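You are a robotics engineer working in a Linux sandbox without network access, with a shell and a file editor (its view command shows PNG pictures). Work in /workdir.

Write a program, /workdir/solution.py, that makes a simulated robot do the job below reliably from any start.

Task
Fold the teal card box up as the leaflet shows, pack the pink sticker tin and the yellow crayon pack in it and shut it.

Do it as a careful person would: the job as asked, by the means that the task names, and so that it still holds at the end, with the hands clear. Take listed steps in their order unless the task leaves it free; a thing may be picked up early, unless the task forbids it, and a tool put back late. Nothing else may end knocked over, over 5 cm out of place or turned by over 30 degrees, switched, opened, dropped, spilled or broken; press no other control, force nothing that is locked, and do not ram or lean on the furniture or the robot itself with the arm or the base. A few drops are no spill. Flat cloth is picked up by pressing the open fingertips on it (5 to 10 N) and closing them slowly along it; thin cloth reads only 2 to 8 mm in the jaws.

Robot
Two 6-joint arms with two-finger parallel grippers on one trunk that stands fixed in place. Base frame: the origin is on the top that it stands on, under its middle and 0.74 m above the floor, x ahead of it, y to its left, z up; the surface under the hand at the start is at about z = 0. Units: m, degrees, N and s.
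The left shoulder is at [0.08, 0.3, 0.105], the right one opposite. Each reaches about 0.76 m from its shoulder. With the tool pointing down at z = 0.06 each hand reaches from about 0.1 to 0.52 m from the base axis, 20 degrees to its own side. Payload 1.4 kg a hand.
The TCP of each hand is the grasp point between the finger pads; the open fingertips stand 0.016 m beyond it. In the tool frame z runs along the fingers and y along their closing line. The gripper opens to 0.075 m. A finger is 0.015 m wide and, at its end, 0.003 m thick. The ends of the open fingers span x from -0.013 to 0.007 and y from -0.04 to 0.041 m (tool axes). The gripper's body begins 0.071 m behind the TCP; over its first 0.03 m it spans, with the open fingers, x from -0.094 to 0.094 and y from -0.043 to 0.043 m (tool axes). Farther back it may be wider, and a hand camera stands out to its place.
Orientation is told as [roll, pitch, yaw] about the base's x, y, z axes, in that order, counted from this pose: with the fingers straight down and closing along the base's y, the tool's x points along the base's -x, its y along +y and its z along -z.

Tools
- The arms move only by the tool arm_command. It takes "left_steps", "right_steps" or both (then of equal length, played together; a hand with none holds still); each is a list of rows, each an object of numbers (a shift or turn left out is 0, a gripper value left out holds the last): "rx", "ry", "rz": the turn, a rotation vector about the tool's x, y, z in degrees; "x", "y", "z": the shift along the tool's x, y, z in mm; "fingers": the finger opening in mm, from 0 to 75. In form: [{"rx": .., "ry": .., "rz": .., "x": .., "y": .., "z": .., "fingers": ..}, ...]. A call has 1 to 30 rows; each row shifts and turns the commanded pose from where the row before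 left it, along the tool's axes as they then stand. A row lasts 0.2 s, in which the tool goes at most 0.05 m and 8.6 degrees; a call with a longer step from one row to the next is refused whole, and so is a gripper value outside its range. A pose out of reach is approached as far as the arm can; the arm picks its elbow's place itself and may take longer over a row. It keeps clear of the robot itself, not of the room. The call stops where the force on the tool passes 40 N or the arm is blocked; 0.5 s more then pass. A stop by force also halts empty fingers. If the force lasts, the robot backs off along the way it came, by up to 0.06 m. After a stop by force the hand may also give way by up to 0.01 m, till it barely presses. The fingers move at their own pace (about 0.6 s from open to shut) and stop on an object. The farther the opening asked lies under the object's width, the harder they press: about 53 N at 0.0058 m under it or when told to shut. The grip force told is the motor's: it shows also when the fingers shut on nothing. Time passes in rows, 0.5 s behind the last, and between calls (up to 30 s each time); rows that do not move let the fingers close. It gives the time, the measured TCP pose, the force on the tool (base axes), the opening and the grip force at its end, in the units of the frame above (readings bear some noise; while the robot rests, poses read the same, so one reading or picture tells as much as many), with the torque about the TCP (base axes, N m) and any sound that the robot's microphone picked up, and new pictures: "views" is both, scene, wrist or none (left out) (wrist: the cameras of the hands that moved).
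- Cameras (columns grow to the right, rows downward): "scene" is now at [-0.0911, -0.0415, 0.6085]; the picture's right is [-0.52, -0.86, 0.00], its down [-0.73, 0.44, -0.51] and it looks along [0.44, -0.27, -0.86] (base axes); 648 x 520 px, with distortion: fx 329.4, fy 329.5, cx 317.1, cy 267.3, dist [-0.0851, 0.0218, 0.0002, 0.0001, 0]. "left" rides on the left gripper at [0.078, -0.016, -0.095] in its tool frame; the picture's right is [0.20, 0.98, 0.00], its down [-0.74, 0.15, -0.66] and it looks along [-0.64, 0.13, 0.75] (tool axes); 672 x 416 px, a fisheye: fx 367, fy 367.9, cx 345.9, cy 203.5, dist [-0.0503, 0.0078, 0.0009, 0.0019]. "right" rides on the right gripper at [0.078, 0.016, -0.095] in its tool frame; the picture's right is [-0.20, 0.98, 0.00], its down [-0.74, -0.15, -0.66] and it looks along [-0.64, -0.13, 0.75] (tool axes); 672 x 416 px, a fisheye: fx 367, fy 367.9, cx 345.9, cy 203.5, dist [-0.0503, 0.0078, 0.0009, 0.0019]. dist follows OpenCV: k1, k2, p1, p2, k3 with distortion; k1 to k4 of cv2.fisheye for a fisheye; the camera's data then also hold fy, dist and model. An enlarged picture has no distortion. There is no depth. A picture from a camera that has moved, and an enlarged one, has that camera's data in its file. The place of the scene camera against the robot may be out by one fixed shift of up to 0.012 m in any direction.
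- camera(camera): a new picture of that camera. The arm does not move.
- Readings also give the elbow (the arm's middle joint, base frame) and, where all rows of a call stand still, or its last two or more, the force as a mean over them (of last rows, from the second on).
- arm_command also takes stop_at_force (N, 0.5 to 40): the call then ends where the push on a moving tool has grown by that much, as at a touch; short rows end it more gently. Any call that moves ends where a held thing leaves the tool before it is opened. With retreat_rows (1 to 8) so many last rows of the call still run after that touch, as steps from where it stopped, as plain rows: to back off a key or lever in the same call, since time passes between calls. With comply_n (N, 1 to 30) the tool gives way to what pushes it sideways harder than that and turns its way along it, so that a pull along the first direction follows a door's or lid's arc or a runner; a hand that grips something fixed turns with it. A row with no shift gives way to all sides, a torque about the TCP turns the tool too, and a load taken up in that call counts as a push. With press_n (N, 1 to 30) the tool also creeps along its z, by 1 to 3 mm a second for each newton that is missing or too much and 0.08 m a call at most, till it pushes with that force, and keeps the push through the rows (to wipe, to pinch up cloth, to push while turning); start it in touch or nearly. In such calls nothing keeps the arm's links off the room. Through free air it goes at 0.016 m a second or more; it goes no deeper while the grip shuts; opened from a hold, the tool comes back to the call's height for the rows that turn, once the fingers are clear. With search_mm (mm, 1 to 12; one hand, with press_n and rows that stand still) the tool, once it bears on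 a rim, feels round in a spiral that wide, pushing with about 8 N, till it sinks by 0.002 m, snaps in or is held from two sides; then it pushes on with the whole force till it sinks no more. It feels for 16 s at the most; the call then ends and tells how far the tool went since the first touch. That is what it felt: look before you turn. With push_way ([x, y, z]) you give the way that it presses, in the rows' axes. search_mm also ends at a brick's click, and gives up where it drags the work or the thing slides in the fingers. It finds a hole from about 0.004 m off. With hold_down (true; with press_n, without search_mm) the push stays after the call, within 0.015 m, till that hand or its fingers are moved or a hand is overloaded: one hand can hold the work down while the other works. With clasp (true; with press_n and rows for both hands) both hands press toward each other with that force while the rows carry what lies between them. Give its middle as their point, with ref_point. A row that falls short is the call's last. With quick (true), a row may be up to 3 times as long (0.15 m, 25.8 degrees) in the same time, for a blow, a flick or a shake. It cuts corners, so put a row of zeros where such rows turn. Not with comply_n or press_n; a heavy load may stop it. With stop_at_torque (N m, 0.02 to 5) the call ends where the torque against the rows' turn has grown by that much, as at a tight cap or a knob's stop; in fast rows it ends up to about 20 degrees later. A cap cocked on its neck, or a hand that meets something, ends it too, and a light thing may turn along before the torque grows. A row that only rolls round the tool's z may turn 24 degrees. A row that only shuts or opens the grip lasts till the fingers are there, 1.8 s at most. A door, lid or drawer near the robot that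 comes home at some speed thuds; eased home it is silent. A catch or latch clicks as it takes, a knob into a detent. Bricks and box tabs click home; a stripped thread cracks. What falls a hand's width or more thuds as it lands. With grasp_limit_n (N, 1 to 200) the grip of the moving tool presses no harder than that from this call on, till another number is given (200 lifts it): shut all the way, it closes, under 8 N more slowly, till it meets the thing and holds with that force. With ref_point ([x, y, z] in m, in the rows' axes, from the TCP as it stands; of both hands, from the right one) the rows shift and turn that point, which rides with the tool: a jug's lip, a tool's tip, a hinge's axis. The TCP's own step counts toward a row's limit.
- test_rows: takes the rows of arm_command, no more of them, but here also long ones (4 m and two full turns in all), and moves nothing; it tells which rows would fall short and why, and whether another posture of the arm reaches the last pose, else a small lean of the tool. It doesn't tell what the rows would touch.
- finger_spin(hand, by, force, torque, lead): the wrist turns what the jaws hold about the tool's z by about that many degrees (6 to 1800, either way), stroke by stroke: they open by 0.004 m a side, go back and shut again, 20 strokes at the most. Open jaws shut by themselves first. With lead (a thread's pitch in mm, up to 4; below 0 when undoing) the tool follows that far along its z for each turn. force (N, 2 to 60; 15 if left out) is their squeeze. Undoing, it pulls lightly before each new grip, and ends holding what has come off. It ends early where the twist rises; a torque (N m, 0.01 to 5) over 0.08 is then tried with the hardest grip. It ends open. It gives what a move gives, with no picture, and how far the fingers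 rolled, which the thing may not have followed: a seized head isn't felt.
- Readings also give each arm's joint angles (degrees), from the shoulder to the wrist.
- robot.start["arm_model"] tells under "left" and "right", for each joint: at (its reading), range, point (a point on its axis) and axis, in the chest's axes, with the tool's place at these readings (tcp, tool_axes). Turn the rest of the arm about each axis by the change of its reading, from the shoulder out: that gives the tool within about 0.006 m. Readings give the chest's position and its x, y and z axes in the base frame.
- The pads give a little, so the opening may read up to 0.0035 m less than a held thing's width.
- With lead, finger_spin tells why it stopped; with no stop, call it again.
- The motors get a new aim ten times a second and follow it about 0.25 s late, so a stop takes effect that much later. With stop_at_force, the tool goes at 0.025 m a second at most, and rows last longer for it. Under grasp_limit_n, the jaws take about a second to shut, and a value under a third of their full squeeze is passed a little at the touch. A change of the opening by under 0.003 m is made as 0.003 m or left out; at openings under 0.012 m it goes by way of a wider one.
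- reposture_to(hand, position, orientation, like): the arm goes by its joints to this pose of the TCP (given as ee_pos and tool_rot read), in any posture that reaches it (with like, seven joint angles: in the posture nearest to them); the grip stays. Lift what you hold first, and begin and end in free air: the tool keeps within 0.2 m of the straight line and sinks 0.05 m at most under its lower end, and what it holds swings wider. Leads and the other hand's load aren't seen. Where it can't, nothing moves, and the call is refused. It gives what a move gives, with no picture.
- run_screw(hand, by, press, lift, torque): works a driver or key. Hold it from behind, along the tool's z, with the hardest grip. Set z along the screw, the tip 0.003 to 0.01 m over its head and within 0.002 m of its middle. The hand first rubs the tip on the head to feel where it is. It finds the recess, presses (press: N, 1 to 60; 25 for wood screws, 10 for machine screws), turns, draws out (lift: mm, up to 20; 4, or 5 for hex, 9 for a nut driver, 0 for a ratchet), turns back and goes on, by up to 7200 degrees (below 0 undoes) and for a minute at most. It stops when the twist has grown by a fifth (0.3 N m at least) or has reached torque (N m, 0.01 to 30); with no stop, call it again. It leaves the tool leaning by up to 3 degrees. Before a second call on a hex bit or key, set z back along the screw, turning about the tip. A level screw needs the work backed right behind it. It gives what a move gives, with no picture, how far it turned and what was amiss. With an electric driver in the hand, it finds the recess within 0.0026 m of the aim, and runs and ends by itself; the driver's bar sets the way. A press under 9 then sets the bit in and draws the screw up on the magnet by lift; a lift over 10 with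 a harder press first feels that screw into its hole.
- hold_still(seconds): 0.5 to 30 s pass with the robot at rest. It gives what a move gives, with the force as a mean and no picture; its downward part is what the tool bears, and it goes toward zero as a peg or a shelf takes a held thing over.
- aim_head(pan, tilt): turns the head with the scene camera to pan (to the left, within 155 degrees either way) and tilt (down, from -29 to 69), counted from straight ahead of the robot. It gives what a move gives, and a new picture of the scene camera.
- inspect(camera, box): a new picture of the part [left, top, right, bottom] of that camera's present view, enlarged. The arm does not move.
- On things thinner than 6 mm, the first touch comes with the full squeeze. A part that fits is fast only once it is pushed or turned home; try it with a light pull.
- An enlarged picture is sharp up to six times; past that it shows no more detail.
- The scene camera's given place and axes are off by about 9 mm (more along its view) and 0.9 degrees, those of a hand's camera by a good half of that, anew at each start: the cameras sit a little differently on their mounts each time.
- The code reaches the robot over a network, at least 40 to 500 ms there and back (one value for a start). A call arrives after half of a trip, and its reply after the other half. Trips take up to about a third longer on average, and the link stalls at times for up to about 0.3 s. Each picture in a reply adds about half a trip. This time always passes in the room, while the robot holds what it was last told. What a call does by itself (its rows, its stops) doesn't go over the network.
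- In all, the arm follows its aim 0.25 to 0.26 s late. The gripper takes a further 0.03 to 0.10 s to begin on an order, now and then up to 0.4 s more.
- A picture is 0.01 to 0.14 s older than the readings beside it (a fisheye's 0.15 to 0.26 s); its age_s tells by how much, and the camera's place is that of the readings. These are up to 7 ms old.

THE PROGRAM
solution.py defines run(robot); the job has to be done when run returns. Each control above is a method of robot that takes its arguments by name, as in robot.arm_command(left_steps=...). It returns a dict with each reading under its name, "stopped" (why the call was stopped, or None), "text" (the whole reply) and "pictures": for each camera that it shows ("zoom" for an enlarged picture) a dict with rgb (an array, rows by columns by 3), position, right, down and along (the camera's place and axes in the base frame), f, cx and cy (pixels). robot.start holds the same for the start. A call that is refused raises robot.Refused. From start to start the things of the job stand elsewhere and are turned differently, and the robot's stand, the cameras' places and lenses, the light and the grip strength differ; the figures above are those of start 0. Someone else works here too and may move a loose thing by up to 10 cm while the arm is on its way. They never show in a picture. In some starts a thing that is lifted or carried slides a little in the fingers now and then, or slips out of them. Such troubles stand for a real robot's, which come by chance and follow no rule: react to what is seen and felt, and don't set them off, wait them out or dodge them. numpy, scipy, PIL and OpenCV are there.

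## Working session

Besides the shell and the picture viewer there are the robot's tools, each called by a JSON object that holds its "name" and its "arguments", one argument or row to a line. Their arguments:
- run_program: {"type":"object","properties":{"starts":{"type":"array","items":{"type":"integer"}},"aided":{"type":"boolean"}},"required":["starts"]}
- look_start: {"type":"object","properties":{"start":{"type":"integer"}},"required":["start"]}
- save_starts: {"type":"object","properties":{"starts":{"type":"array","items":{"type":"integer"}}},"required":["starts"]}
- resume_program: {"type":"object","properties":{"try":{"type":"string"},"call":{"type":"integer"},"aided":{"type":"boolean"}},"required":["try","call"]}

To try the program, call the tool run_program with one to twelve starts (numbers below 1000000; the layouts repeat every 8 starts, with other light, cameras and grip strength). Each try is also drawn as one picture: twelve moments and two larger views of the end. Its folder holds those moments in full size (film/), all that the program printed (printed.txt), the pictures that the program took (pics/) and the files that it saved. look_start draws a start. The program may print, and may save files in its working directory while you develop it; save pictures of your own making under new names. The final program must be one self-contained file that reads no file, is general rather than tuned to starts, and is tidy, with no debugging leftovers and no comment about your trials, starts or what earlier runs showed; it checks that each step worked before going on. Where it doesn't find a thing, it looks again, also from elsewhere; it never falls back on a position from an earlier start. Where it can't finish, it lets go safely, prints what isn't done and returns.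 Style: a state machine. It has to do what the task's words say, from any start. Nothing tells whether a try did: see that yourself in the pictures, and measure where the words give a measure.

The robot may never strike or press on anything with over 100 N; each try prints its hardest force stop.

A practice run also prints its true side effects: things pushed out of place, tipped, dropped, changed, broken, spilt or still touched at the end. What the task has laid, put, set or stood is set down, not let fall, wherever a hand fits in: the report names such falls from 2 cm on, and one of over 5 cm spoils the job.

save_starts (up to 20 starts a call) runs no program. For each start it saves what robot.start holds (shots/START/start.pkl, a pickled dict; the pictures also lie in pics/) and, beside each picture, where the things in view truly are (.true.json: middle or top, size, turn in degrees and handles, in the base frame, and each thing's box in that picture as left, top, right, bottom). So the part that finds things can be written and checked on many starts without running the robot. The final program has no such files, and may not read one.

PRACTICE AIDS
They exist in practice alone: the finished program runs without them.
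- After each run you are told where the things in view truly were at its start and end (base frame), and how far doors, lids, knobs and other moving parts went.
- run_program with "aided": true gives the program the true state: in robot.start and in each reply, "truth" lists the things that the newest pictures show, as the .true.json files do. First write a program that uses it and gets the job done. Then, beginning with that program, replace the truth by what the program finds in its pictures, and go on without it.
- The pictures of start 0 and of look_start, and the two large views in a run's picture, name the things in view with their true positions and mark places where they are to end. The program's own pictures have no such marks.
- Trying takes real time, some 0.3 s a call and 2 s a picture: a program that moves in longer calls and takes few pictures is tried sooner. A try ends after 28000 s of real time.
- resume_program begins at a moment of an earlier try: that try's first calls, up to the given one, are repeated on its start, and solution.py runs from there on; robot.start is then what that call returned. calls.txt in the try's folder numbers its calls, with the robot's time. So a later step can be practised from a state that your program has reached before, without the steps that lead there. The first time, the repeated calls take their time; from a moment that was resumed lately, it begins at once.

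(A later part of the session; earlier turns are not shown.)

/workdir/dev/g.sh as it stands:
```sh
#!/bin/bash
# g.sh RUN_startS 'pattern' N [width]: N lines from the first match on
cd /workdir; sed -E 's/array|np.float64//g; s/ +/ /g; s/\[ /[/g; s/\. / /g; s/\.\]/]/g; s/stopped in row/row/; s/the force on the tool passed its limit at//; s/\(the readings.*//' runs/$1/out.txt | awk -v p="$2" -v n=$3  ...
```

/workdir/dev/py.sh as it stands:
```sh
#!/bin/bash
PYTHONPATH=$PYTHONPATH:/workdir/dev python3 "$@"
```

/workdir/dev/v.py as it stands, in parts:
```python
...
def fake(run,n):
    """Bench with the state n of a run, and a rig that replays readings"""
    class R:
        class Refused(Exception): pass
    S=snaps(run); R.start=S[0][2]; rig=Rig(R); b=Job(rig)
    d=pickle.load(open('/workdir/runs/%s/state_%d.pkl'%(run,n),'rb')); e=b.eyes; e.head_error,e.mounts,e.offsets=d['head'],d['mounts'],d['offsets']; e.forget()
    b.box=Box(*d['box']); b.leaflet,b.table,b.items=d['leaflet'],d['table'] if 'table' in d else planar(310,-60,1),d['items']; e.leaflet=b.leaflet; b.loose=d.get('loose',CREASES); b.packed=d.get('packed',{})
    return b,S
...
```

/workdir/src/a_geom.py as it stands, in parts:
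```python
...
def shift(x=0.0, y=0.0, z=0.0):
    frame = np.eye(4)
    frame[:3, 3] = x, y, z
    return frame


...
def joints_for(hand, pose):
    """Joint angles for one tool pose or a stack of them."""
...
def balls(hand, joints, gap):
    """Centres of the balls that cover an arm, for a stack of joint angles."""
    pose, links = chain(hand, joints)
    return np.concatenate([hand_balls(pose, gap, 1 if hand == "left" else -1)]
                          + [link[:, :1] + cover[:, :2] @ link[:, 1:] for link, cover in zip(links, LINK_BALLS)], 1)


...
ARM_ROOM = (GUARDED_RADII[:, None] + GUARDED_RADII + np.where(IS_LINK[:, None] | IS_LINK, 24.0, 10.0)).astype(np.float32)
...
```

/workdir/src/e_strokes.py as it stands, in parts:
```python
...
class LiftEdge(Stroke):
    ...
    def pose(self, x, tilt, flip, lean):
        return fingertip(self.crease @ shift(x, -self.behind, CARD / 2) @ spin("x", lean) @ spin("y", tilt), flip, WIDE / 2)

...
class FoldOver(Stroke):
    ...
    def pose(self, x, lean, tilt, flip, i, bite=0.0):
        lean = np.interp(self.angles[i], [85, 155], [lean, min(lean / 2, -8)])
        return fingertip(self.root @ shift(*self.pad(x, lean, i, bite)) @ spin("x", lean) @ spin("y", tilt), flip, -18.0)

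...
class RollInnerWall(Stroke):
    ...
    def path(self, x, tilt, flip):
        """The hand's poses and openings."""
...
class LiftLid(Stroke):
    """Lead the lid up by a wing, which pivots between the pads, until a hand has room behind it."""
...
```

```bash
cd /workdir && for s in 19 20 21; do echo == $s; dev/g.sh 073_start$s "TuckFlap" 200 170 | grep -E "^--|poke 7|eased|left r|left l|look|down|over|HITCH"; done; echo == 18;  dev/g.sh 073_start18 "TuckFlap" 60 170 | grep -E "^--|pushed|taken|poke (57|65|7)|eased|left r|left l|look|down|over|HITCH" | head -24
```

```text
== 19
-- TuckFlap lid 11.0 left (-45, (110.0), 75, -25, 1) [0 -79] [0 -76.4] call 727
 over l tip [-43.2 -2.4 128.4] lag [2.1 -0.1 0.7] F [0.7 1.7 1.7] gap 0.0 box 254 -40 -25 0 l=52 bw=90 llw=88
 poke 71 116 given 0.2 r tip [-1.9 -65.3 79.2] lag [-2.5 -0.8 0.4] F [-0.9 -0.7 2.1] gap 0.0 box 254 -40 -25 0 l=70 bw=90 lf=108 llw=88
 poke 75 114 given 0.2 r tip [-2.2 -66.6 69.1] lag [-2.1 -0.6 0.3] F [-0.5 -1 1.8] gap 0.0 box 254 -40 -25 0 l=74 bw=90 lf=108 llw=88
 eased r tip [-2.9 -76 69.8] lag [0.4 0.9 0.5] F [0.4 0.7 -0.3] gap 0.0 box 254 -41 -25 0 l=72 bw=88 lf=93 llw=88
 left r tip [-4.2 -81.8 77.4] lag [-0.1 0.2 0.2] F [-0.2 0.9 -0.6] gap 0.0 box 245 -60 -25 0 l=40 bw=63 lf=93 llw=88
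 look 534 0.95 at [245 -60 -25] err [4.1 2.6 1.3] | bw=48 l=39 llw=88 lf=61 | STATE 756 33m
-- Carry lid 20.0 right call 756
 look 512 0.92 at [196 -41 -35] err [4.1 3 1.5] rlw+3 | bw=39 l=35 | STATE 766 35m
-- TuckFlap lid 5.3 left (0, (87.90536996668975), 45, -12, 1) [-0 -79] [-0 -76.7] call 766
 over l tip [2.4 10.4 115.9] lag [1.7 -0.5 1.2] F [-0.3 0.6 2.1] gap 0.0 box 203 -35 -34 0 l=60 bw=84
 poke 71 116 given 0.2 r tip [-1.7 -61.8 80.5] lag [-3.9 -0.5 1.3] F [0.9 -2.3 2.5] gap 0.0 box 202 -38 -34 0 rbe=89 l=72 bw=86 lf=111
 poke 75 114 given 0.2 r tip [-1.2 -65.5 69.4] lag [-3.9 -0.9 1.4] F [-0 -1.8 1.2] gap 0.0 box 202 -37 -34 0 rbe=89 l=76 bw=86 lf=109
 eased r tip [-1.5 -77.6 70.5] lag [-0.4 1.4 1.2] F [0.8 1.7 -0.2] gap 0.0 box 202 -37 -34 0 rbe=89 l=76 bw=86 lf=94
 left r tip [-1.7 -104.2 77 ] lag [-0.1 0.7 -0.3] F [-0.2 1.8 -0.9] gap 0.0 box 202 -37 -34 0 rbe=89 l=76 bw=86 lf=94
 look 191 0.92 at [202 -38 -34] err [4 3.2 2 ] rbe+4 rlw+3 lf-16 | rbe=89 bw=86 l=76 lf=94 | STATE 794 36m
-- PressLid lid 20.0 left call 794
 down l tip [0.7 -48.7 61.1] lag [0.7 0.3 1.1] F [0.8 -0.7 3.3] gap 0.0 box 202 -38 -34 0 l=94 bw=88 lf=86
 look 203 0.96 at [202 -38 -34] err [3.7 3 2 ] rbe+4 rlw+4 lf-12 | l=94 lf=86 | STATE 800 37m
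== 20
-- TuckFlap lid 10.1 left (0, (110.0), 75, 0, 1) [0 -79] [-0 -75.9] call 805
 over l tip [0.3 -1.1 130.6] lag [0.6 0.6 2.9] F [-0.4 1.6 1 ] gap 0.0 box 332 -85 15 0 bw=90 l=50 llw=87
 poke 71 116 given 0.0 r tip [-0.7 -62.4 79.4] lag [-0.3 -0.2 1.4] F [-0.5 -3.2 1.6] gap 0.0 box 333 -85 15 0 rbe=89 bw=86 l=73 lf=110 llw=88 lbe=89
 poke 75 114 given 0.0 r tip [-1.1 -65.8 69.4] lag [0.1 -0.4 1.5] F [0.4 -2.4 1.8] gap 0.0 box 333 -84 15 0 rbe=89 bw=86 l=77 lf=108 llw=88 lbe=89
 eased r tip [-2.4 -76.4 69.6] lag [-0.8 0.3 0.3] F [-1 1.3 -0.2] gap 0.0 box 333 -84 15 0 rbe=89 bw=86 l=77 lf=94 llw=88 lbe=89
 left r tip [-1.9 -102.2 78 ] lag [-0.3 0.5 0.7] F [-2.2 1.5 0.3] gap 0.0 box 333 -84 15 0 rbe=89 bw=86 l=77 lf=94 llw=88 lbe=89
 look 219 0.93 at [333 -84 15] err [10.3 -2.4 -0.4] lbe+3 wt+9 iw-8 llw-3 lf+82 | lbe=89 bw=86 l=77 llw=88 lf=94 | STATE 831 38m
-- PressLid lid 20.0 right call 831
 down r tip [-0.4 -48.2 61.3] lag [-0.4 0.8 1.3] F [0.4 0.2 2.6] gap 0.0 box 333 -84 15 0 l=92 lf=88
 look 249 0.93 at [333 -84 15] err [10.6 -3.2 -0.4] lbe+3 wt+9 iw-8 llw-3 lf-37 | l=92 lf=88 | STATE 836 39m
== 21
-- TuckFlap lid 10.9 left (0, (110.0), 75, -25, 1) [0 -79] [-0 -76.4] call 743
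 over l tip [-1.5 -3.1 129.2] lag [-0.9 0.3 1.5] F [0.5 1.4 2.1] gap 0.0 box 226 -59 -28 0 l=53 llw=88 bw=90
 poke 71 116 given 0.0 r tip [-1.3 -62.2 78.4] lag [-3.8 -2.4 -1.8] F [-2.1 -1.4 3.3] gap 0.0 box 225 -60 -28 0 lf=115 l=66 llw=88 bw=90
 poke 75 114 given 0.0 r tip [-1.5 -63.9 69.7] lag [-3.7 -0.9 -1.3] F [-0.1 0 1.3] gap 0.0 box 225 -60 -28 0 lf=113 l=69 llw=88 bw=90
 eased r tip [-2.2 -75.9 68.9] lag [-0.7 0.4 -0.3] F [0.3 -0.8 1 ] gap 0.0 box 225 -60 -28 0 lf=99 l=69 llw=88 bw=90
 left r tip [-4.8 -78.6 77.3] lag [-0.3 0.4 0 ] F [0.6 1.7 0.7] gap 0.0 box 215 -81 -27 0 lf=99 l=38 llw=88 bw=63
 look 523 0.96 at [214 -81 -27] err [8.8 0.9 0.1] wt+11 iw-10 | bw=48 l=37 llw=88 lf=65 | STATE 772 34m
-- Carry lid 20.0 right call 772
 look 546 0.93 at [203 -24 -33] err [8.3 2.1 0.7] wt+11 iw-10 rlw+3 | bw=40 l=34 | STATE 782 36m
-- TuckFlap lid 6.3 left (0, (92.70160699035497), 45, -12, 1) [0 -79] [-0 -76.8] call 782
 over l tip [-0.4 10.1 120.5] lag [-1.2 -0.1 2.9] F [-3 -1.2 -0.1] gap 0.0 box 208 -14 -33 0 l=60 bw=84
 poke 71 116 given 0.2 r tip [-2.4 -58.7 78.2] lag [0.8 -0.3 -0.7] F [0.2 -3.3 0.6] gap 0.0 box 208 -18 -32 0 lf=113 l=73 bw=86
 poke 75 114 given 0.2 r tip [-2.4 -61.8 69.5] lag [0.3 -0.4 -0.5] F [0.3 -1.5 3.2] gap 0.0 box 208 -17 -32 0 lf=111 l=76 bw=86
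 eased r tip [-2.5 -73.9 71.1] lag [-0.3 1.7 1.8] F [0.2 1 0 ] gap 0.0 box 208 -17 -32 0 lf=94 l=76 bw=86
 left r tip [-3.5 -100 77.7] lag [-0.3 0.6 0.4] F [1 1.7 -1.9] gap 0.0 box 208 -18 -32 0 lf=94 l=76 bw=86
 look 200 0.91 at [208 -18 -32] err [7.9 2.3 0.3] wt+10 iw-9 rlw+4 lf-20 | bw=86 l=76 lf=94 | STATE 810 37m
-- PressLid lid 20.0 left call 810
 down l tip [-1.1 -47.1 61.9] lag [-1.1 1.9 1.9] F [1.5 -2.4 2.9] gap 0.0 box 208 -18 -32 0 lf=87 l=93 bw=88
 look 258 0.92 at [208 -18 -32] err [7.7 2.3 0.2] wt+10 iw-9 rlw+4 lf-13 | l=93 lf=87 | STATE 816 37m
== 18
-- TuckFlap lid 11.3 left (0, (110.0), 75, 0, 1) [-0 -79] [0 -76] call 758
 pushed l tip [-1.7 19.8 149.3] lag [-0.9 0.3 0.1] F [-2.7 3.1 -0.5] gap 0.0 box 319 -88 5 0 bw=90 l=36
 over l tip [-0.8 17.7 143.9] lag [1.1 -8 16.2] F [-2 2.9 5.1] gap 0.0 box 322 -116 4 0 bw=90 l=38
 taken r tip [0 -41.9 134.8] lag [0.6 0.3 0.5] F [0.8 -0.3 0.2] gap 0.0 box 322 -117 4 0 bw=90 l=38 lf=52 llw=82
 poke 57 78 given 0.1 r tip [-2.2 -31 124.4] lag [0.1 -0.2 0.3] F [-0.8 -0.2 0.7] gap 0.0 box 324 -128 5 0 bw=45 l=17 lf=52 llw=82
 poke 65 115 given 0.2 r tip [-3.4 -21.7 94.8] lag [-0.2 -0.5 -0.4] F [-1.7 0.2 1.2] gap 0.0 box 324 -128 5 0 bw=45 l=17 lf=52 llw=82
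 poke 71 116 given 0.2 r tip [-2.4 -22.1 79.5] lag [-1.4 1.2 -1.1] F [-1.2 0.9 0.5] gap 0.0 box 324 -128 5 0 bw=45 l=17 lf=52 llw=82
 poke 75 114 given 0.2 r tip [-2.1 -25.1 69.6] lag [-1.1 1.6 -0.7] F [-0.6 0.7 1 ] gap 0.0 box 324 -128 5 0 bw=45 l=17 lf=52 llw=82
 eased r tip [-2.8 -35.1 69.5] lag [-0.4 1.4 0.3] F [-1.4 1 0.3] gap 0.0 box 324 -128 5 0 bw=45 l=17 lf=52 llw=82
 left r tip [-0.9 -61.5 77.5] lag [1.5 0.8 0.3] F [1 -0.4 0 ] gap 0.0 box 324 -128 5 0 bw=45 l=17 lf=52 llw=82
 look 552 0.90 at [324 -128 5] err [-0.8 -9.1 -2.4] | bw=44 | STATE 786 37m
-- TuckFlap lid 6.7 left (45, (110.0), 60, 0, 1) [-0 -79] [-0 -75.8] call 786
 pushed l tip [44.6 21.5 149.4] lag [-1.4 0.8 0.3] F [-1.5 1.7 -1 ] gap 0.0 box 323 -128 5 0 bw=90 l=36
 over l tip [45.2 19.8 143.5] lag [0.4 -7.4 15.8] F [-2.2 4.1 7.8] gap 0.0 box 325 -154 2 0 bw=90 l=38
 taken r tip [3.4 -45.1 135.3] lag [-0.1 -0.8 0.3] F [0.4 0.1 1.6] gap 0.0 box 325 -154 2 0 bw=90 l=38 lf=48
 poke 57 78 given 0.0 r tip [3.7 -30.7 125 ] lag [-0.5 -0.8 0.9] F [1.1 0.4 0.2] gap 0.0 box 324 -165 3 0 lf=48
 poke 65 115 given 0.1 r tip [5 -19.3 94.7] lag [1.3 -0.5 0.4] F [0.1 -0.2 1.6] gap 0.0 box 324 -165 3 0 lf=48
 poke 71 116 given 0.2 r tip [3.4 -21.6 79.8] lag [-0.1 1.1 0.9] F [-0.1 0.1 0.6] gap 0.0 box 324 -165 3 0 lf=48
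 poke 75 114 given 0.2 r tip [3.4 -24 68.2] lag [-0.8 1.7 -0.1] F [0.9 0.6 0.8] gap 0.0 box 324 -165 3 0 lf=48
 eased r tip [4.2 -37.7 69.4] lag [-0.4 0.8 0.2] F [-1.6 1.1 -0.1] gap 0.0 box 324 -165 3 0 lf=48
 left r tip [6.4 -63.5 77.1] lag [0.9 0.8 -0.2] F [-1.6 1.4 -0.4] gap 0.0 box 324 -165 3 0 lf=48
 look 548 0.91 at [324 -165 3] err [-2 -9.7 -2.2] | lf=48 | STATE 814 39m
-- TuckFlap lid 4.9 left (45, (110.0), 60, 0, 1) [-0 -79] [-0 -75.1] call 814
 pushed l tip [42.8 20 149.4] lag [-0.8 1.8 0.3] F [-3.9 5.1 -0.7] gap 0.0 box 322 -164 3 0 bw=90 l=37
```

```bash
cd /workdir && dev/g.sh 073_start18 "LiftLid" 70 185 | grep -v "^ hold\|^MOVE None\|^ locate\|^ item\|^ register\|^ closer" | awk '/Pack/{exit} {print}'; echo == 20; dev/g.sh 073_start20 "LiftLid" 70 185 | grep -E "^--|STOP|HITCH|look" | awk '/Pack/{exit} {print}'
```

```text
-- LiftLid lid 11.2 right (-1, 85, 0, 8, -1) [0 0] call 617
STOPPED call 619 [[46.4, 47.8, 0.0, 54.1, 81.1, 89.3, 97.7], [-2.8, 2.4, -1.2]] ['travel:2506', 'travel:517']
HITCH raise_back_wall left arm: row 23 (row 23: the arm would meet the other arm; short by 0.008 m and 0.0 degrees)
 look 513 0.94 at [346 -75 51] err [1.3 -8.9 -2.1] | | STATE 626 28m
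-- LiftLid lid 10.3 right (-1, 85, 0, 8, -1) [0 0] call 626
STOPPED call 628 [[46.3, 48.3, 0.0, 54.0, 80.8, 89.3, 97.5], [-4.0, 3.7, -1.6]] ['travel:2506', 'travel:517']
HITCH raise_back_wall left arm: row 23 (row 23: the arm would meet the other arm; short by 0.005 m and 0.0 degrees)
 look 513 0.94 at [346 -75 51] err [1.3 -8.9 -2.1] | | STATE 635 28m
-- LiftLid lid 9.3 right (-1, 85, 40, 8, -1) [55 -0] call 635
 gripped r tip [-88.4 224.9 26.1] lag [0.1 -0.1 1 ] F [0.4 1 1.3] gap 2.4 box 346 -75 51 0 
 up r tip [-89.4 117.9 140.8] lag [-9.1 4.9 1.3] F [0.5 1.3 -2.5] gap 2.5 box 350 -80 54 2 bw=69 l=-8 llw=80
 bent r tip [-92.9 144.2 112.7] lag [-13.1 5.3 5.6] F [-3.4 1.3 5 ] gap 2.5 box 350 -79 54 0 bw=36 l=26 llw=82
 back r tip [-92.3 179.8 93.6] lag [-10.7 -1.7 -5 ] F [0.3 -1.5 0.9] gap 2.4 box 350 -78 53 0 bw=26 l=12 llw=83
 look 512 0.90 at [350 -78 53] err [1.5 -9.7 -1.8] l-3 lf-4 | bw=22 l=7 llw=83 | STATE 655 29m
-- LiftLid lid 7.2 right (-1, 85, 40, 8, -1) [55 -0] call 655
 gripped r tip [-87.3 194.6 83.8] lag [1.2 -0.4 -0.5] F [-1.7 0.3 -0.1] gap 2.4 box 350 -78 53 0 llw=90
 up r tip [-91.7 109.2 137.7] lag [-7.4 1.8 -1.3] F [-2.3 2.3 -3.6] gap 2.5 box 351 -80 54 0 bw=69
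 bent r tip [-91.8 137.5 111.4] lag [-8 4.9 4.2] F [-0.7 0.9 4.2] gap 2.5 box 351 -80 54 0 bw=30 l=40
 back r tip [-88.8 174.5 96.4] lag [-5.8 -2.8 -2.1] F [1 -1.9 0.5] gap 2.5 box 351 -80 54 0 bw=20 l=27
 look 544 0.92 at [351 -80 54] err [2.1 -8.9 -2.2] | l=13 | STATE 673 30m
MOVE [404.4 -125.7 54 ] 7.5
-- Carry lid 20.0 right call 673
 gripped r tip [90.2 -0.6 33.3] lag [0.1 -0.8 -0.2] F [2.7 0.1 2.5] gap 2.5 box 352 -79 54 0 
 look 501 0.91 at [403 -114 56] err [0.5 -11 -2.3] | | STATE 685 31m
-- PushLid lid 12.9 left (0, (110.0), 88, -25, 1) [-0 -79] call 685
 no way left [124.7 104.5 323.2 390.2 410.4 332.3 184.9 182.9 318.6 164.6 318.2 166 320.4 315.1 313.6 111.8 20.8 81.7 50.7 29.7 20.6 16 17.4 176.9]
HITCH raise_back_wall no clear way for the left arm
 look 528 0.91 at [403 -114 56] err [0.4 -11 -2.3] | | STATE 686 31m
-- PushLid lid 8.0 left (0, (124.0), 88, -25, 1) [-0 -79] call 686
 no way left [124.7 104.5 323.2 390.2 422.1 344.2 195.1 193.8 330.3 176.2 330.1 177.9 332.2 326.8 325.4 125.4 20.9 84.2 58.7 27.8 28.1 12.6 5.2 184.6]
HITCH raise_back_wall no clear way for the left arm
 look 528 0.91 at [403 -114 56] err [0.4 -11 -2.3] | | STATE 687 31m
-- PushLid lid 8.7 left (0, (110.0), 88, -25, 1) [-0 -79] call 687
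 no way left [124.7 104.5 323.2 390.2 410.4 332.3 184.9 182.9 318.6 164.6 318.2 166 320.4 315 313.6 111.8 20.8 81.7 50.7 29.8 20.6 16 17.4 176.9]
HITCH raise_back_wall no clear way for the left arm
 look 528 0.91 at [403 -114 56] err [0.4 -11 -2.3] | | STATE 688 31m
-- PushLid lid 2.1 left (0, (110.0), 88, -25, 1) [0 -79] call 688
 no way left [124.7 104.5 323.2 390.2 410.4 332.3 184.9 182.9 318.6 164.5 318.2 166 320.4 315 313.6 111.8 20.8 81.7 50.8 29.8 20.6 15.9 17.4 176.9]
HITCH raise_back_wall no clear way for the left arm
 look 528 0.91 at [403 -114 56] err [0.4 -11 -2.3] | | STATE 689 32m
-- PushLid lid 2.8 left (0, (124.0), 88, -25, 1) [-0 -79] call 689
 no way left [124.7 104.5 323.2 390.2 422.1 344.2 195.1 193.8 330.3 176.2 330.1 177.9 332.2 326.8 325.4 125.4 20.9 84.2 58.7 27.8 28.1 12.6 5.2 184.6]
HITCH raise_back_wall no clear way for the left arm
 look 528 0.92 at [403 -114 56] err [0.4 -11 -2.3] | | STATE 690 32m
-- PushLid lid 4.4 left (0, (124.0), 88, -25, 1) [0 -79] call 690
STOPPED call 692 [[87.4, -20.3, 0.0, 160.5, -1.7, 154.3, 82.2], [2.9, 2.2, 3.0]] ['travel:2506', 'travel:517']
HITCH raise_back_wall left arm: row 7 (row 7: the arm would meet the robot's body; short by 0.005 m and 3.0 degrees)
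STOPPED call 695 [[87.4, -20.3, 0.0, 160.5, -1.8, 154.3, 82.1], [3.9, 2.8, 3.7]] ['let_go:2126', 'back_off:484']
 look 556 0.94 at [408 -113 49] err [-0 -11.5 -1.6] | bw=26 | STATE 699 33m
-- PushLid lid 6.7 left (0, (110.0), 75, 0, -1) [0 -79] call 699
 pushed l tip [-0.5 18.2 150 ] lag [0.6 1.2 0.8] F [1.3 5.3 0 ] gap 0.0 box 408 -108 50 0 bw=90 l=37
 look 550 0.95 at [408 -107 50] err [0.1 -11.8 -1.9] | bw=35 | STATE 712 34m
== 20
-- LiftLid lid 10.0 right (-1, 85, 40, 8, -1) [55 -0] call 669
STOPPED call 672 [[49.6, 55.0, 0.0, 38.0, 85.7, 75.5, -85.4], [-1.9, 2.0, 0.3]] ['travel:2506', 'travel:517']
HITCH raise_back_wall left arm: row 7 (row 7: the arm would meet the other arm; short by 0.012 m and 3.0 degrees)
 look 517 0.94 at [330 -121 44] err [10.7 -2.5 -0.7] wt+9 iw-8 | | STATE 681 31m
-- LiftLid lid 8.1 right (-1, 70, 40, 8, -1) [55 0] call 681
STOPPED call 683 [[50.4, 56.4, 0.0, 37.1, 86.4, 76.0, -87.2], [-0.9, 1.9, -0.9]] ['travel:2506', 'travel:517']
HITCH raise_back_wall left arm: row 25 (row 25: the arm would meet the other arm; short by 0.005 m and 0.0 degrees)
 look 517 0.95 at [330 -121 44] err [10.7 -2.5 -0.7] wt+9 iw-8 | | STATE 691 32m
-- LiftLid lid 4.9 right (-1, 85, 30, 8, -1) [55 0] call 691
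STOPPED call 693 [[50.4, 54.0, 0.0, 40.4, 85.3, 76.0, -87.2], [1.3, -2.5, 1.2]] ['travel:2506', 'travel:517']
HITCH raise_back_wall left arm: row 25 (row 25: the arm would meet the other arm; short by 0.012 m and 0.0 degrees)
 look 517 0.95 at [330 -121 44] err [10.7 -2.5 -0.7] wt+9 iw-8 | | STATE 700 32m
-- LiftLid lid 4.1 right (-1, 70, 30, 8, -1) [55 -0] call 700
 look 522 0.93 at [338 -127 48] err [10.4 -2.1 -1.2] wt+9 iw-8 | bw=20 l=4 llw=84 | STATE 718 33m
-- Carry lid 20.0 right call 718
 look 473 0.93 at [316 -62 52] err [11.7 -1.8 -1.2] wt+9 iw-8 | | STATE 730 34m
-- LiftLid lid 9.9 right (-1, 85, 40, 8, -1) [55 0] call 730
 look 518 0.93 at [318 -63 53] err [11 -2.4 -1.3] wt+9 iw-8 l-4 lf-5 | bw=23 l=11 | STATE 748 35m
-- Carry lid 20.0 right call 748
 look 472 0.95 at [333 -84 15] err [10.1 -2.7 -0.9] wt+9 iw-8 | | STATE 758 36m
-- PushLid lid 11.2 left (0, (110.0), 88, 0, 1) [0 -79] call 758
 look 475 0.92 at [332 -84 15] err [10.8 -2.4 -1 ] wt+9 iw-8 | bw=34 | STATE 769 36m
```

```bash
cd /workdir && grep -E "^--|llw=" runs/073_start18/out.txt | awk '/FoldOver left lid/{f=1} f' | sed -E 's/^-- ([A-Za-z]+) .*/\1:/; s/^ +([a-z]+) .*(llw=[0-9]+).*/\1 \2/' | tr '\n' ' ' | cut -c1-900; echo; for s in 19 21 22; do dev/g.sh 073_start$s "LiftLid" 70 150 | grep -E "^--|STOP|HITCH|look|up |bent" | awk '/Push/{exit} {print}'; done
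cat > /tmp/aa.py <<'EOF'
from v import *
import importlib.util
sys.path.insert(0,'/tmp'); from b import q6
for run,n,se,j in [('073_start18',617,(-1,85,0,8,-1),[46.4,47.8,0,54.1,81.1,89.3,97.7]),('073_start20',669,(-1,85,40,8,-1),[49.6,55,0,38,85.7,75.5,-85.4]),('073_start20',681,(-1,70,40,8,-1),[50.4,56.4,0,37.1,86.4,76,-87.2])]:
    b,_=fake(run,n); del _
    st=LiftLid(b.box); pose=b.box.place@st.pose(*se,0)@shift(z=-45)
    R=joints_for('right',pose)-b.rig.offsets['right']; L=q6('left',j)
    A=balls('left',L[None],0)[0]; B=balls('right',R[None],36)[0]
    D=np.linalg.norm(A[:,None]-B,axis=-1)-ARM_ROOM
    print(run,'R',R.round(),'L',L.round(),'offs',b.rig.offsets['left'],b.rig.offsets['right'])
    for k in np.argsort(D.ravel())[:4]:
        i,m=divmod(k,len(B)); print('   %.0f'%D[i,m],'left ball',i,A[i].round(),'right ball',m,B[m].round())
EOF
dev/py.sh /tmp/aa.py
```

```text
FoldOver: hooked llw=30 over llw=83 press llw=80 look llw=44 FoldOver: hooked llw=51 over llw=156 press llw=172 look llw=90 LiftEdge: Carry: LiftEdge: FoldOver: Carry: LiftLid: LiftLid: LiftLid: up llw=80 bent llw=82 back llw=83 look llw=83 LiftLid: gripped llw=90 Carry: PushLid: PushLid: PushLid: PushLid: PushLid: PushLid: PushLid: Pack: Pack: Carry: TuckFlap: taken llw=82 backing llw=82 poke llw=82 poke llw=82 poke llw=82 poke llw=82 poke llw=82 poke llw=82 poke llw=82 eased llw=82 left llw=82 TuckFlap: TuckFlap: Carry: TuckFlap: Carry: TuckFlap: Carry: TuckFlap: Carry: TuckFlap: Carry: TuckFlap: 

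-- LiftLid lid 11.6 left (-1, 85, 0, 16, -1) [55 0] call 619
 up l tip [-90.3 145.4 135.7] lag [-9.7 22.2 -1.9] F [-1.3 6.6 -6.3] gap 2.6 box 240 -178 -8 2 l=-10 bw=58 llw=73
 bent l tip [-92.5 165.8 106.2] lag [-12.5 19.8 1.1] F [-2.3 0.7 6.1] gap 2.6 box 242 -176 -9 0 l=16 bw=30 llw=76
 look 481 0.95 at [241 -170 -13] err [7.3 3.5 1.7] iw+3 | bw=16 llw=78 | STATE 637 28m
-- Carry lid 20.0 right call 637
 look 474 0.92 at [223 -89 -27] err [4.5 2 1.4] iw+3 | | STATE 647 28m
-- LiftLid lid 11.4 left (-1, 85, 10, 8, -1) [-0 0] call 647
 up l tip [-89 109.7 139 ] lag [-6.3 11.9 1.4] F [-1.9 5.3 -5.6] gap 2.6 box 221 -87 -26 0 l=-10 bw=72 llw=85
 bent l tip [-89.6 141.1 110.9] lag [-7.4 16 5.9] F [-0.4 0.5 5.9] gap 2.6 box 221 -87 -26 0 l=34 bw=29 llw=85
 look 490 0.96 at [221 -87 -26] err [4.6 2.5 1.6] iw+3 | bw=24 l=11 llw=85 | STATE 665 29m
-- Carry lid 20.0 left call 665
 look 453 0.95 at [237 -52 -27] err [4 3.7 1.5] iw+3 | | STATE 677 30m
-- LiftLid lid 14.4 left (-1, 70, 20, 8, -1) [0 0] call 662
 up l tip [-91.1 98.6 123.3] lag [-7.7 4.8 -0.4] F [-0.8 3.7 -4.4] gap 2.8 box 219 28 -27 0 iw=100 wt=79 l=-7 llw=84 rbe=88 bw=72 rs=88
 bent l tip [-91.3 130.7 95.4] lag [-8.3 9.3 4.4] F [-0.2 -2.1 4.4] gap 2.8 box 219 28 -27 0 iw=100 wt=79 l=38 llw=84 rbe=88 bw=29 rs=88
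 look 497 0.96 at [219 28 -27] err [7.8 2.4 0.5] wt+11 iw-10 | rbe=88 wt=79 iw=100 bw=23 l=12 llw=85 | STATE 680 30m
-- Carry lid 20.0 left call 680
 look 456 0.95 at [212 -66 -30] err [9 1.8 0.9] wt+11 iw-10 | | STATE 691 30m
-- LiftLid lid 14.0 left (-1, 85, 10, 8, -1) [-0 -0] call 573
 up l tip [-89.4 107.4 135.9] lag [-8.5 8.4 -1.6] F [-1.8 4.1 -9.3] gap 2.6 box 268 -17 -17 0 l=-11 llw=85 bw=74
 bent l tip [-89.5 139.4 109.9] lag [-9.3 13.6 4.9] F [-1 -0.1 5.1] gap 2.6 box 268 -17 -17 0 l=33 llw=84 bw=32
 look 495 0.96 at [268 -17 -16] err [-6.3 3.8 0.5] | bw=25 l=11 llw=86 | STATE 591 27m
-- Carry lid 20.0 left call 591
 look 471 0.94 at [267 -53 -25] err [-6.1 3.3 0.9] | | STATE 601 28m
073_start18 R [ 73.   2. 110.  65.   0. 112.] L [-46.  48.  54.  81.  -1. -98.] offs [-1.8 -0.5 -0.2 -2.3  0.7  0.2] [-2.2  0.8  0.1  2.5 -0.4 -0.2]
   26 left ball 37 [209. 144. 282.] right ball 45 [156.  15. 261.]
   38 left ball 38 [235. 116. 329.] right ball 45 [156.  15. 261.]
   44 left ball 39 [273.  76. 325.] right ball 45 [156.  15. 261.]
   51 left ball 36 [184. 170. 249.] right ball 45 [156.  15. 261.]
073_start20 R [ 71.  -2. 115.  68.   1. 113.] L [-50.  55.  38.  86. -14.  85.] offs [ 0.1 -0.  -0.5 -2.   0.3 -0.1] [-1.2  0.4 -0.3 -0.6 -0.6  2.4]
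   27 left ball 37 [213. 120. 256.] right ball 45 [161. -12. 255.]
   34 left ball 38 [233.  97. 308.] right ball 45 [161. -12. 255.]
   37 left ball 39 [269.  55. 313.] right ball 45 [161. -12. 255.]
   48 left ball 39 [269.  55. 313.] right ball 43 [154. -30. 292.]
073_start20 R [ 68.  -3. 116.  68.   1. 110.] L [-50.  56.  37.  86. -14.  87.] offs [ 0.1 -0.  -0.5 -2.   0.3 -0.1] [-1.2  0.4 -0.3 -0.6 -0.6  2.4]
   27 left ball 39 [268.  49. 307.] right ball 45 [173. -23. 254.]
   29 left ball 37 [213. 115. 251.] right ball 45 [173. -23. 254.]
   31 left ball 38 [233.  91. 303.] right ball 45 [173. -23. 254.]
   41 left ball 39 [268.  49. 307.] right ball 43 [166. -41. 291.]
```

```bash
cd /workdir && dev/g.sh 073_start23 "FoldOver inner" 75 165 | grep -v "^MOVE None\|^ locate\|^ item\|^ closer\|^ landed\|^ error\|^ pressed\|^ unsure\|^ gripped\|^ hooked" | head -52; for s in 17 18 19 20 21 22 23; do grep -E "^   look" runs/073_start$s/out.txt | awk -F'|' '{print $2}' | awk '/fw=/{exit} {print}' | grep -oE "\b(ls|rs)=[0-9]+" | tr '\n' ' '; echo; done
```

```text
-- FoldOver inner wall 6.1 right (20, -30, 25, 1) [-0 20] call 336
 hold l tip [-0.6 21.5 1.9] lag [-0.6 1.4 -0.1] F [1.7 3.1 18.1] gap 0.0 box 286 -245 39 0 
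 over r tip [18.8 -98 114.3] lag [-1.2 1.4 -1.1] F [-0 2.7 1.8] gap 36.6 box 286 -247 39 0 lfe=88 fw=86 wt=8 iw=32 rfe=89
 look 456 0.95 at [286 -247 39] err [-10.9 -1.1 -0.2] wt+3 | fw=41 | STATE 354 15m
MOVE [244.4 -164.3 56.3] 0.3
-- Carry lid 20.0 right call 354
 look 423 0.97 at [256 -166 56] err [-10.6 -0.9 -0.1] wt+3 iw-3 | | STATE 364 15m
-- RollInnerWall inner wall 5.6 right (-45, -24, 1) [90.4 20 ] [75 -76] call 364
 hold l tip [90.5 20 33.4] lag [0.6 0.2 -0 ] F [-0.1 2.9 10.2] gap 2.0 box 255 -165 55 0 rs=92 rfe=88
STOPPED call 374 [[4.2, -14.1, 0.0, 131.7, 50.2, 64.0, -43.6], [-1.0, -4.7, 16.4]] ['perform:2106', 'do:1467']
HITCH roll_inner_wall right arm: row 9 (right hand):  48 N 
 look 437 0.97 at [235 -156 52] err [-10.5 -0.8 -0.2] fw-3 wt+15 iw-12 | rs=90 ls=81 fw=50 wt=10 iw=52 | STATE 385 16m
MOVE [189.7 -99.9 82.3] 0.7
-- Carry lid 20.0 right call 385
 look 397 0.96 at [199 -103 81] err [-10.4 -0.4 -0.1] fw-4 wt+15 iw-11 | | STATE 395 17m
-- RollInnerWall inner wall 5.5 right (-45, -24, 1) [90.4 20 ] [75 -76] call 395
 register left 164 0.75 [2.9 -1 1.2]
 hold l tip [92.2 19.9 34.6] lag [-0.3 0.4 -0 ] F [0.6 0.3 10.8] gap 2.0 box 198 -105 81 0 rs=92 rfe=88
STOPPED call 405 [[29.8, -15.4, 0.0, 133.9, 44.5, 69.6, -45.0], [1.7, -5.8, 17.4]] ['perform:2106', 'do:1467']
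HITCH roll_inner_wall right arm: row 2 (right hand):  49 N 
 look 441 0.90 at [189 -115 78] err [-10.3 0.6 0.1] rfe-3 fw+26 iw-42 | ls=85 iw=64 | STATE 417 18m
-- RollInnerWall inner wall -2.0 right (-45, -24, 1) [90.4 0 ] [75 -76] call 417
 register left 204 0.75 [0.3 0.1 -0.4]
 hold l tip [92.5 -0 35.6] lag [-0.1 0.1 -0 ] F [-1.5 2.3 10.4] gap 2.0 box 188 -117 78 0 rs=92 rfe=89
 register right 85 0.44 [2.2 2.1 0.7]
HITCH roll_inner_wall the box is not where it was seen
 look 433 0.90 at [188 -117 77] err [-9.4 0.8 0.2] rfe-3 fw+20 wt+8 iw-38 | | STATE 436 18m
-- RollInnerWall inner wall -0.6 right (-45, -24, 1) [90.4 0 ] [75 -76] call 436
 hold l tip [91.7 1 34.7] lag [0.3 0.8 0 ] F [1.3 0.7 10.3] gap 2.0 box 188 -118 78 0 rs=92 rfe=89
 register right 125 0.88 [-16.7 21.8 -6.5]
HITCH roll_inner_wall the box is not where it was seen
 look 433 0.91 at [188 -118 77] err [-9.5 0.5 0 ] rfe-3 fw+17 wt+14 iw-41 | | STATE 455 19m
MOVE [164.4 -128.1 80.7] -7.7
-- Carry lid 20.0 left call 455
 register left 124 0.69 [-4.1 0.8 2.7]
 look 407 0.88 at [179 -119 81] err [-9.8 -0.9 -0.3] fw+16 wt+16 iw-39 | ls=90 lfe=86 fw=44 | STATE 465 20m
-- RollInnerWall inner wall -5.5 right (-45, -24, 1) [90.4 0 ] [75 -76] call 465
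 register left 206 0.71 [0.3 2.2 -1.5]
 hold l tip [95.2 1.4 34.3] lag [1.9 -0.3 -0 ] F [2.5 0.9 10.4] gap 2.3 box 179 -122 80 0 lfe=88 ls=92 rs=92 rfe=88
 register right 121 0.79 [-12.8 18 -6.3]
HITCH roll_inner_wall the box is not where it was seen
 look 401 0.93 at [180 -120 81] err [-9.7 -0.3 -0.2] fw-4 wt+21 iw-18 | | STATE 484 21m
-- RollInnerWall inner wall -3.1 right (-45, -24, 1) [90.4 0 ] [75 -76] call 484
 register left 199 0.74 [-1.2 -1.2 -1.3]
 hold l tip [91.3 1.3 35.5] lag [1.1 0.3 0 ] F [1.7 1.4 10.3] gap 2.0 box 181 -120 81 0 rs=92 rfe=89
 down r tip [-41.4 -89 27.3] lag [3.5 -22.1 4.8] F [-1.3 -4.9 7.5] gap 52.5 box 181 -120 81 0 fw=58 wt=15 iw=89 rs=92 rfe=89
 squeezed r tip [-41.6 -92.8 25.5] lag [3.2 -15.7 2.9] F [-0.4 -0.3 3 ] gap 52.5 box 181 -120 81 0 fw=54 wt=15 iw=92 rs=92 rfe=89
HITCH roll_inner_wall the inner wall has not gone down
 look 316 0.97 at [162 -109 78] err [-9.6 -0.6 -0.3] fw-17 wt+69 iw+25 | ls=84 lfe=83 fw=50 | STATE 517 23m
MOVE [167.2 -108.9 86.5] 3.8
-- Carry lid 20.0 left call 517
HITCH roll_inner_wall a panel stands otherwise than it seemed
rs=10 rs=19 rs=88 ls=10 ls=18 ls=41 ls=82 rs=80 ls=75 
rs=9 rs=26 rs=87 ls=9 ls=13 ls=83 rs=82 rs=85 ls=80 
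rs=8 rs=21 rs=80 rs=91 ls=8 ls=19 ls=88 rs=88 ls=83 ls=80 
rs=7 rs=10 rs=23 rs=86 ls=4 ls=8 ls=88 rs=88 rs=82 rs=85 ls=83 rs=80 
rs=8 rs=20 rs=78 rs=92 ls=9 ls=17 ls=81 rs=90 ls=76 rs=83 ls=73 
rs=11 rs=27 rs=86 ls=5 ls=10 ls=21 ls=83 rs=81 ls=82 
rs=9 rs=15 rs=83 ls=8 ls=14 ls=74 ls=84 ls=75 ls=79 
```

```bash
cd /workdir && grep -n "^def \|^class \|^    def " src/c_sight.py | tr '\n' ';' | sed 's/    def //g' | cut -c1-2600; echo; sed -n '/^class Fit/,/^def find_blank/p' src/c_sight.py | head -150
```

```text
8:def disc(size):;12:class View:;15:__init__(self, picture):;31:hide(self, centres, radii):;43:covered(self, points):;48:evidence(self, mask, unknown=False):;53:pixels(self, points, pose=None):;61:rays(self, pixels):;69:on_level(self, pixels, height=0.0):;73:shows(self, pixels, margin=2):;76:sample(self, layer, pixels, outside=False):;80:border(self, score, level):;94:beside_dark(self, pixels, outward):;98:card_border(self):;103:nearest(self, pixels, outward):;115:def along_outline(outline, spacing):;125:def half_planes(outline):;138:def panel_frames(box):;142:def on_panels(frames, panels, local):;146:def first_hit(frames, eye, points, own):;157:def is_cut():;167:class Rim:;173:__init__(self, view, box, pose=None, among=NAMES):;207:share(self, names=NAMES, within=2.5):;213:def least_squares(errors, values, spreads, rounds=3):;225:def align(view, model, spreads, reaches, among=NAMES):;243:def best_place(evidence, points, weights, middle, reach, step):;259:class Fit:;262:__init__(self, view, box, place=0, camera=(0, 0), folds=None, reaches=NEAR):;277:merit(self):;281:def place_box(view, box, reach):;283:inset(depth, start):;294:def places_near(view, box):;299:def find_blank(view):;305:def seek_box(view, box, variants):;311:def family(name):;316:def bent(name, angle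):;324:def scan_fold(view, box, name, inertia):;326:merit(trial):;340:def raised(box):;344:def follow(view, box, moved, loose, place=0, camera=(0, 0), reaches=NEAR):;370:def find_leaflet(view, box):;383:def table_tint(view, box):;393:def find_table(views, box, leaflet):;410:def find_item(view, name, floor=0.0):;446:def find_fingertips(views, mount):;458:class Eyes:;461:__init__(self, rig):;465:hide_arms(self, view, own=None):;473:from_head(self, picture):;478:scene(self, pan=None, tilt=62):;484:close_up(self, points):;490:wrist(self, arm):;496:set_mount(self, hand, views):;509:solve(self, shots):;525:forget(self):;530:register(self, arm, box, loose, needed):;

class Fit:
    """The box and the camera's pose, fitted to a picture. Each spread tells how far a value may stray; 0 holds it."""

    def __init__(self, view, box, place=0, camera=(0, 0), folds=None, reaches=NEAR):
        folds = folds or {}
        spreads = np.r_[place, place, 0.4 * place, np.repeat(camera, 3), list(folds.values())]

        def model(free):
            values = np.zeros(len(spreads))
            values[spreads > 0] = free
            angles = {name: box.folds[name] + change for name, change in zip(folds, values[9:])}
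            return box.changed(box.place @ planar(*values[:3]), angles), view.pose @ twist(values[3:9])

        free, covariance, self.rim = align(view, model, spreads[spreads > 0], reaches)
        self.box, self.pose = model(free)
        self.doubts = dict(zip(folds, np.sqrt(np.diag(covariance))[len(free) - len(folds):]))
        self.count, self.share = self.rim.share()

    def merit(self):
        return self.count * (self.share - 0.4)


def place_box(view, box, reach):
    """The box at the place near its own where most of its card falls on teal, and the least of the table beside it."""
    def inset(depth, start):
        return on_panels(panel_frames(home), RIM_PANEL, np.c_[RIM_POINT - depth * RIM_NORMAL, 0 * RIM_PANEL])[RIM_IS_CUT][start::8]

    home = box.changed(HOME)
    card, beside = np.vstack([inset(5, 0), inset(22, 4)]), inset(-12, 2)
    beside = beside[(beside[:, 2] < 5) & (Room(home.blocks(flat_too=True), None).distance(beside) > 6) & (Room(home.blocks(), None).distance(beside) > 40)]
    evidence = view.evidence(cv2.morphologyEx((view.teal > 0.2).astype(np.uint8), cv2.MORPH_CLOSE, disc(5)) > 0)
    weights = np.r_[np.ones(len(card)), -np.ones(len(beside))]
    return box.changed(best_place(evidence, np.vstack([card, beside]), weights, unplanar(box.place), reach, (15, 15, 6))[0])


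def places_near(view, box):
    """The box where it is thought to be, and at the likeliest places that it may have been moved to."""
    return [box] + [place_box(view, box.changed(box.place @ spin("z", turn)), (135, 135, 12)) for turn in (-30, 0, 30)]


def find_blank(view):
```

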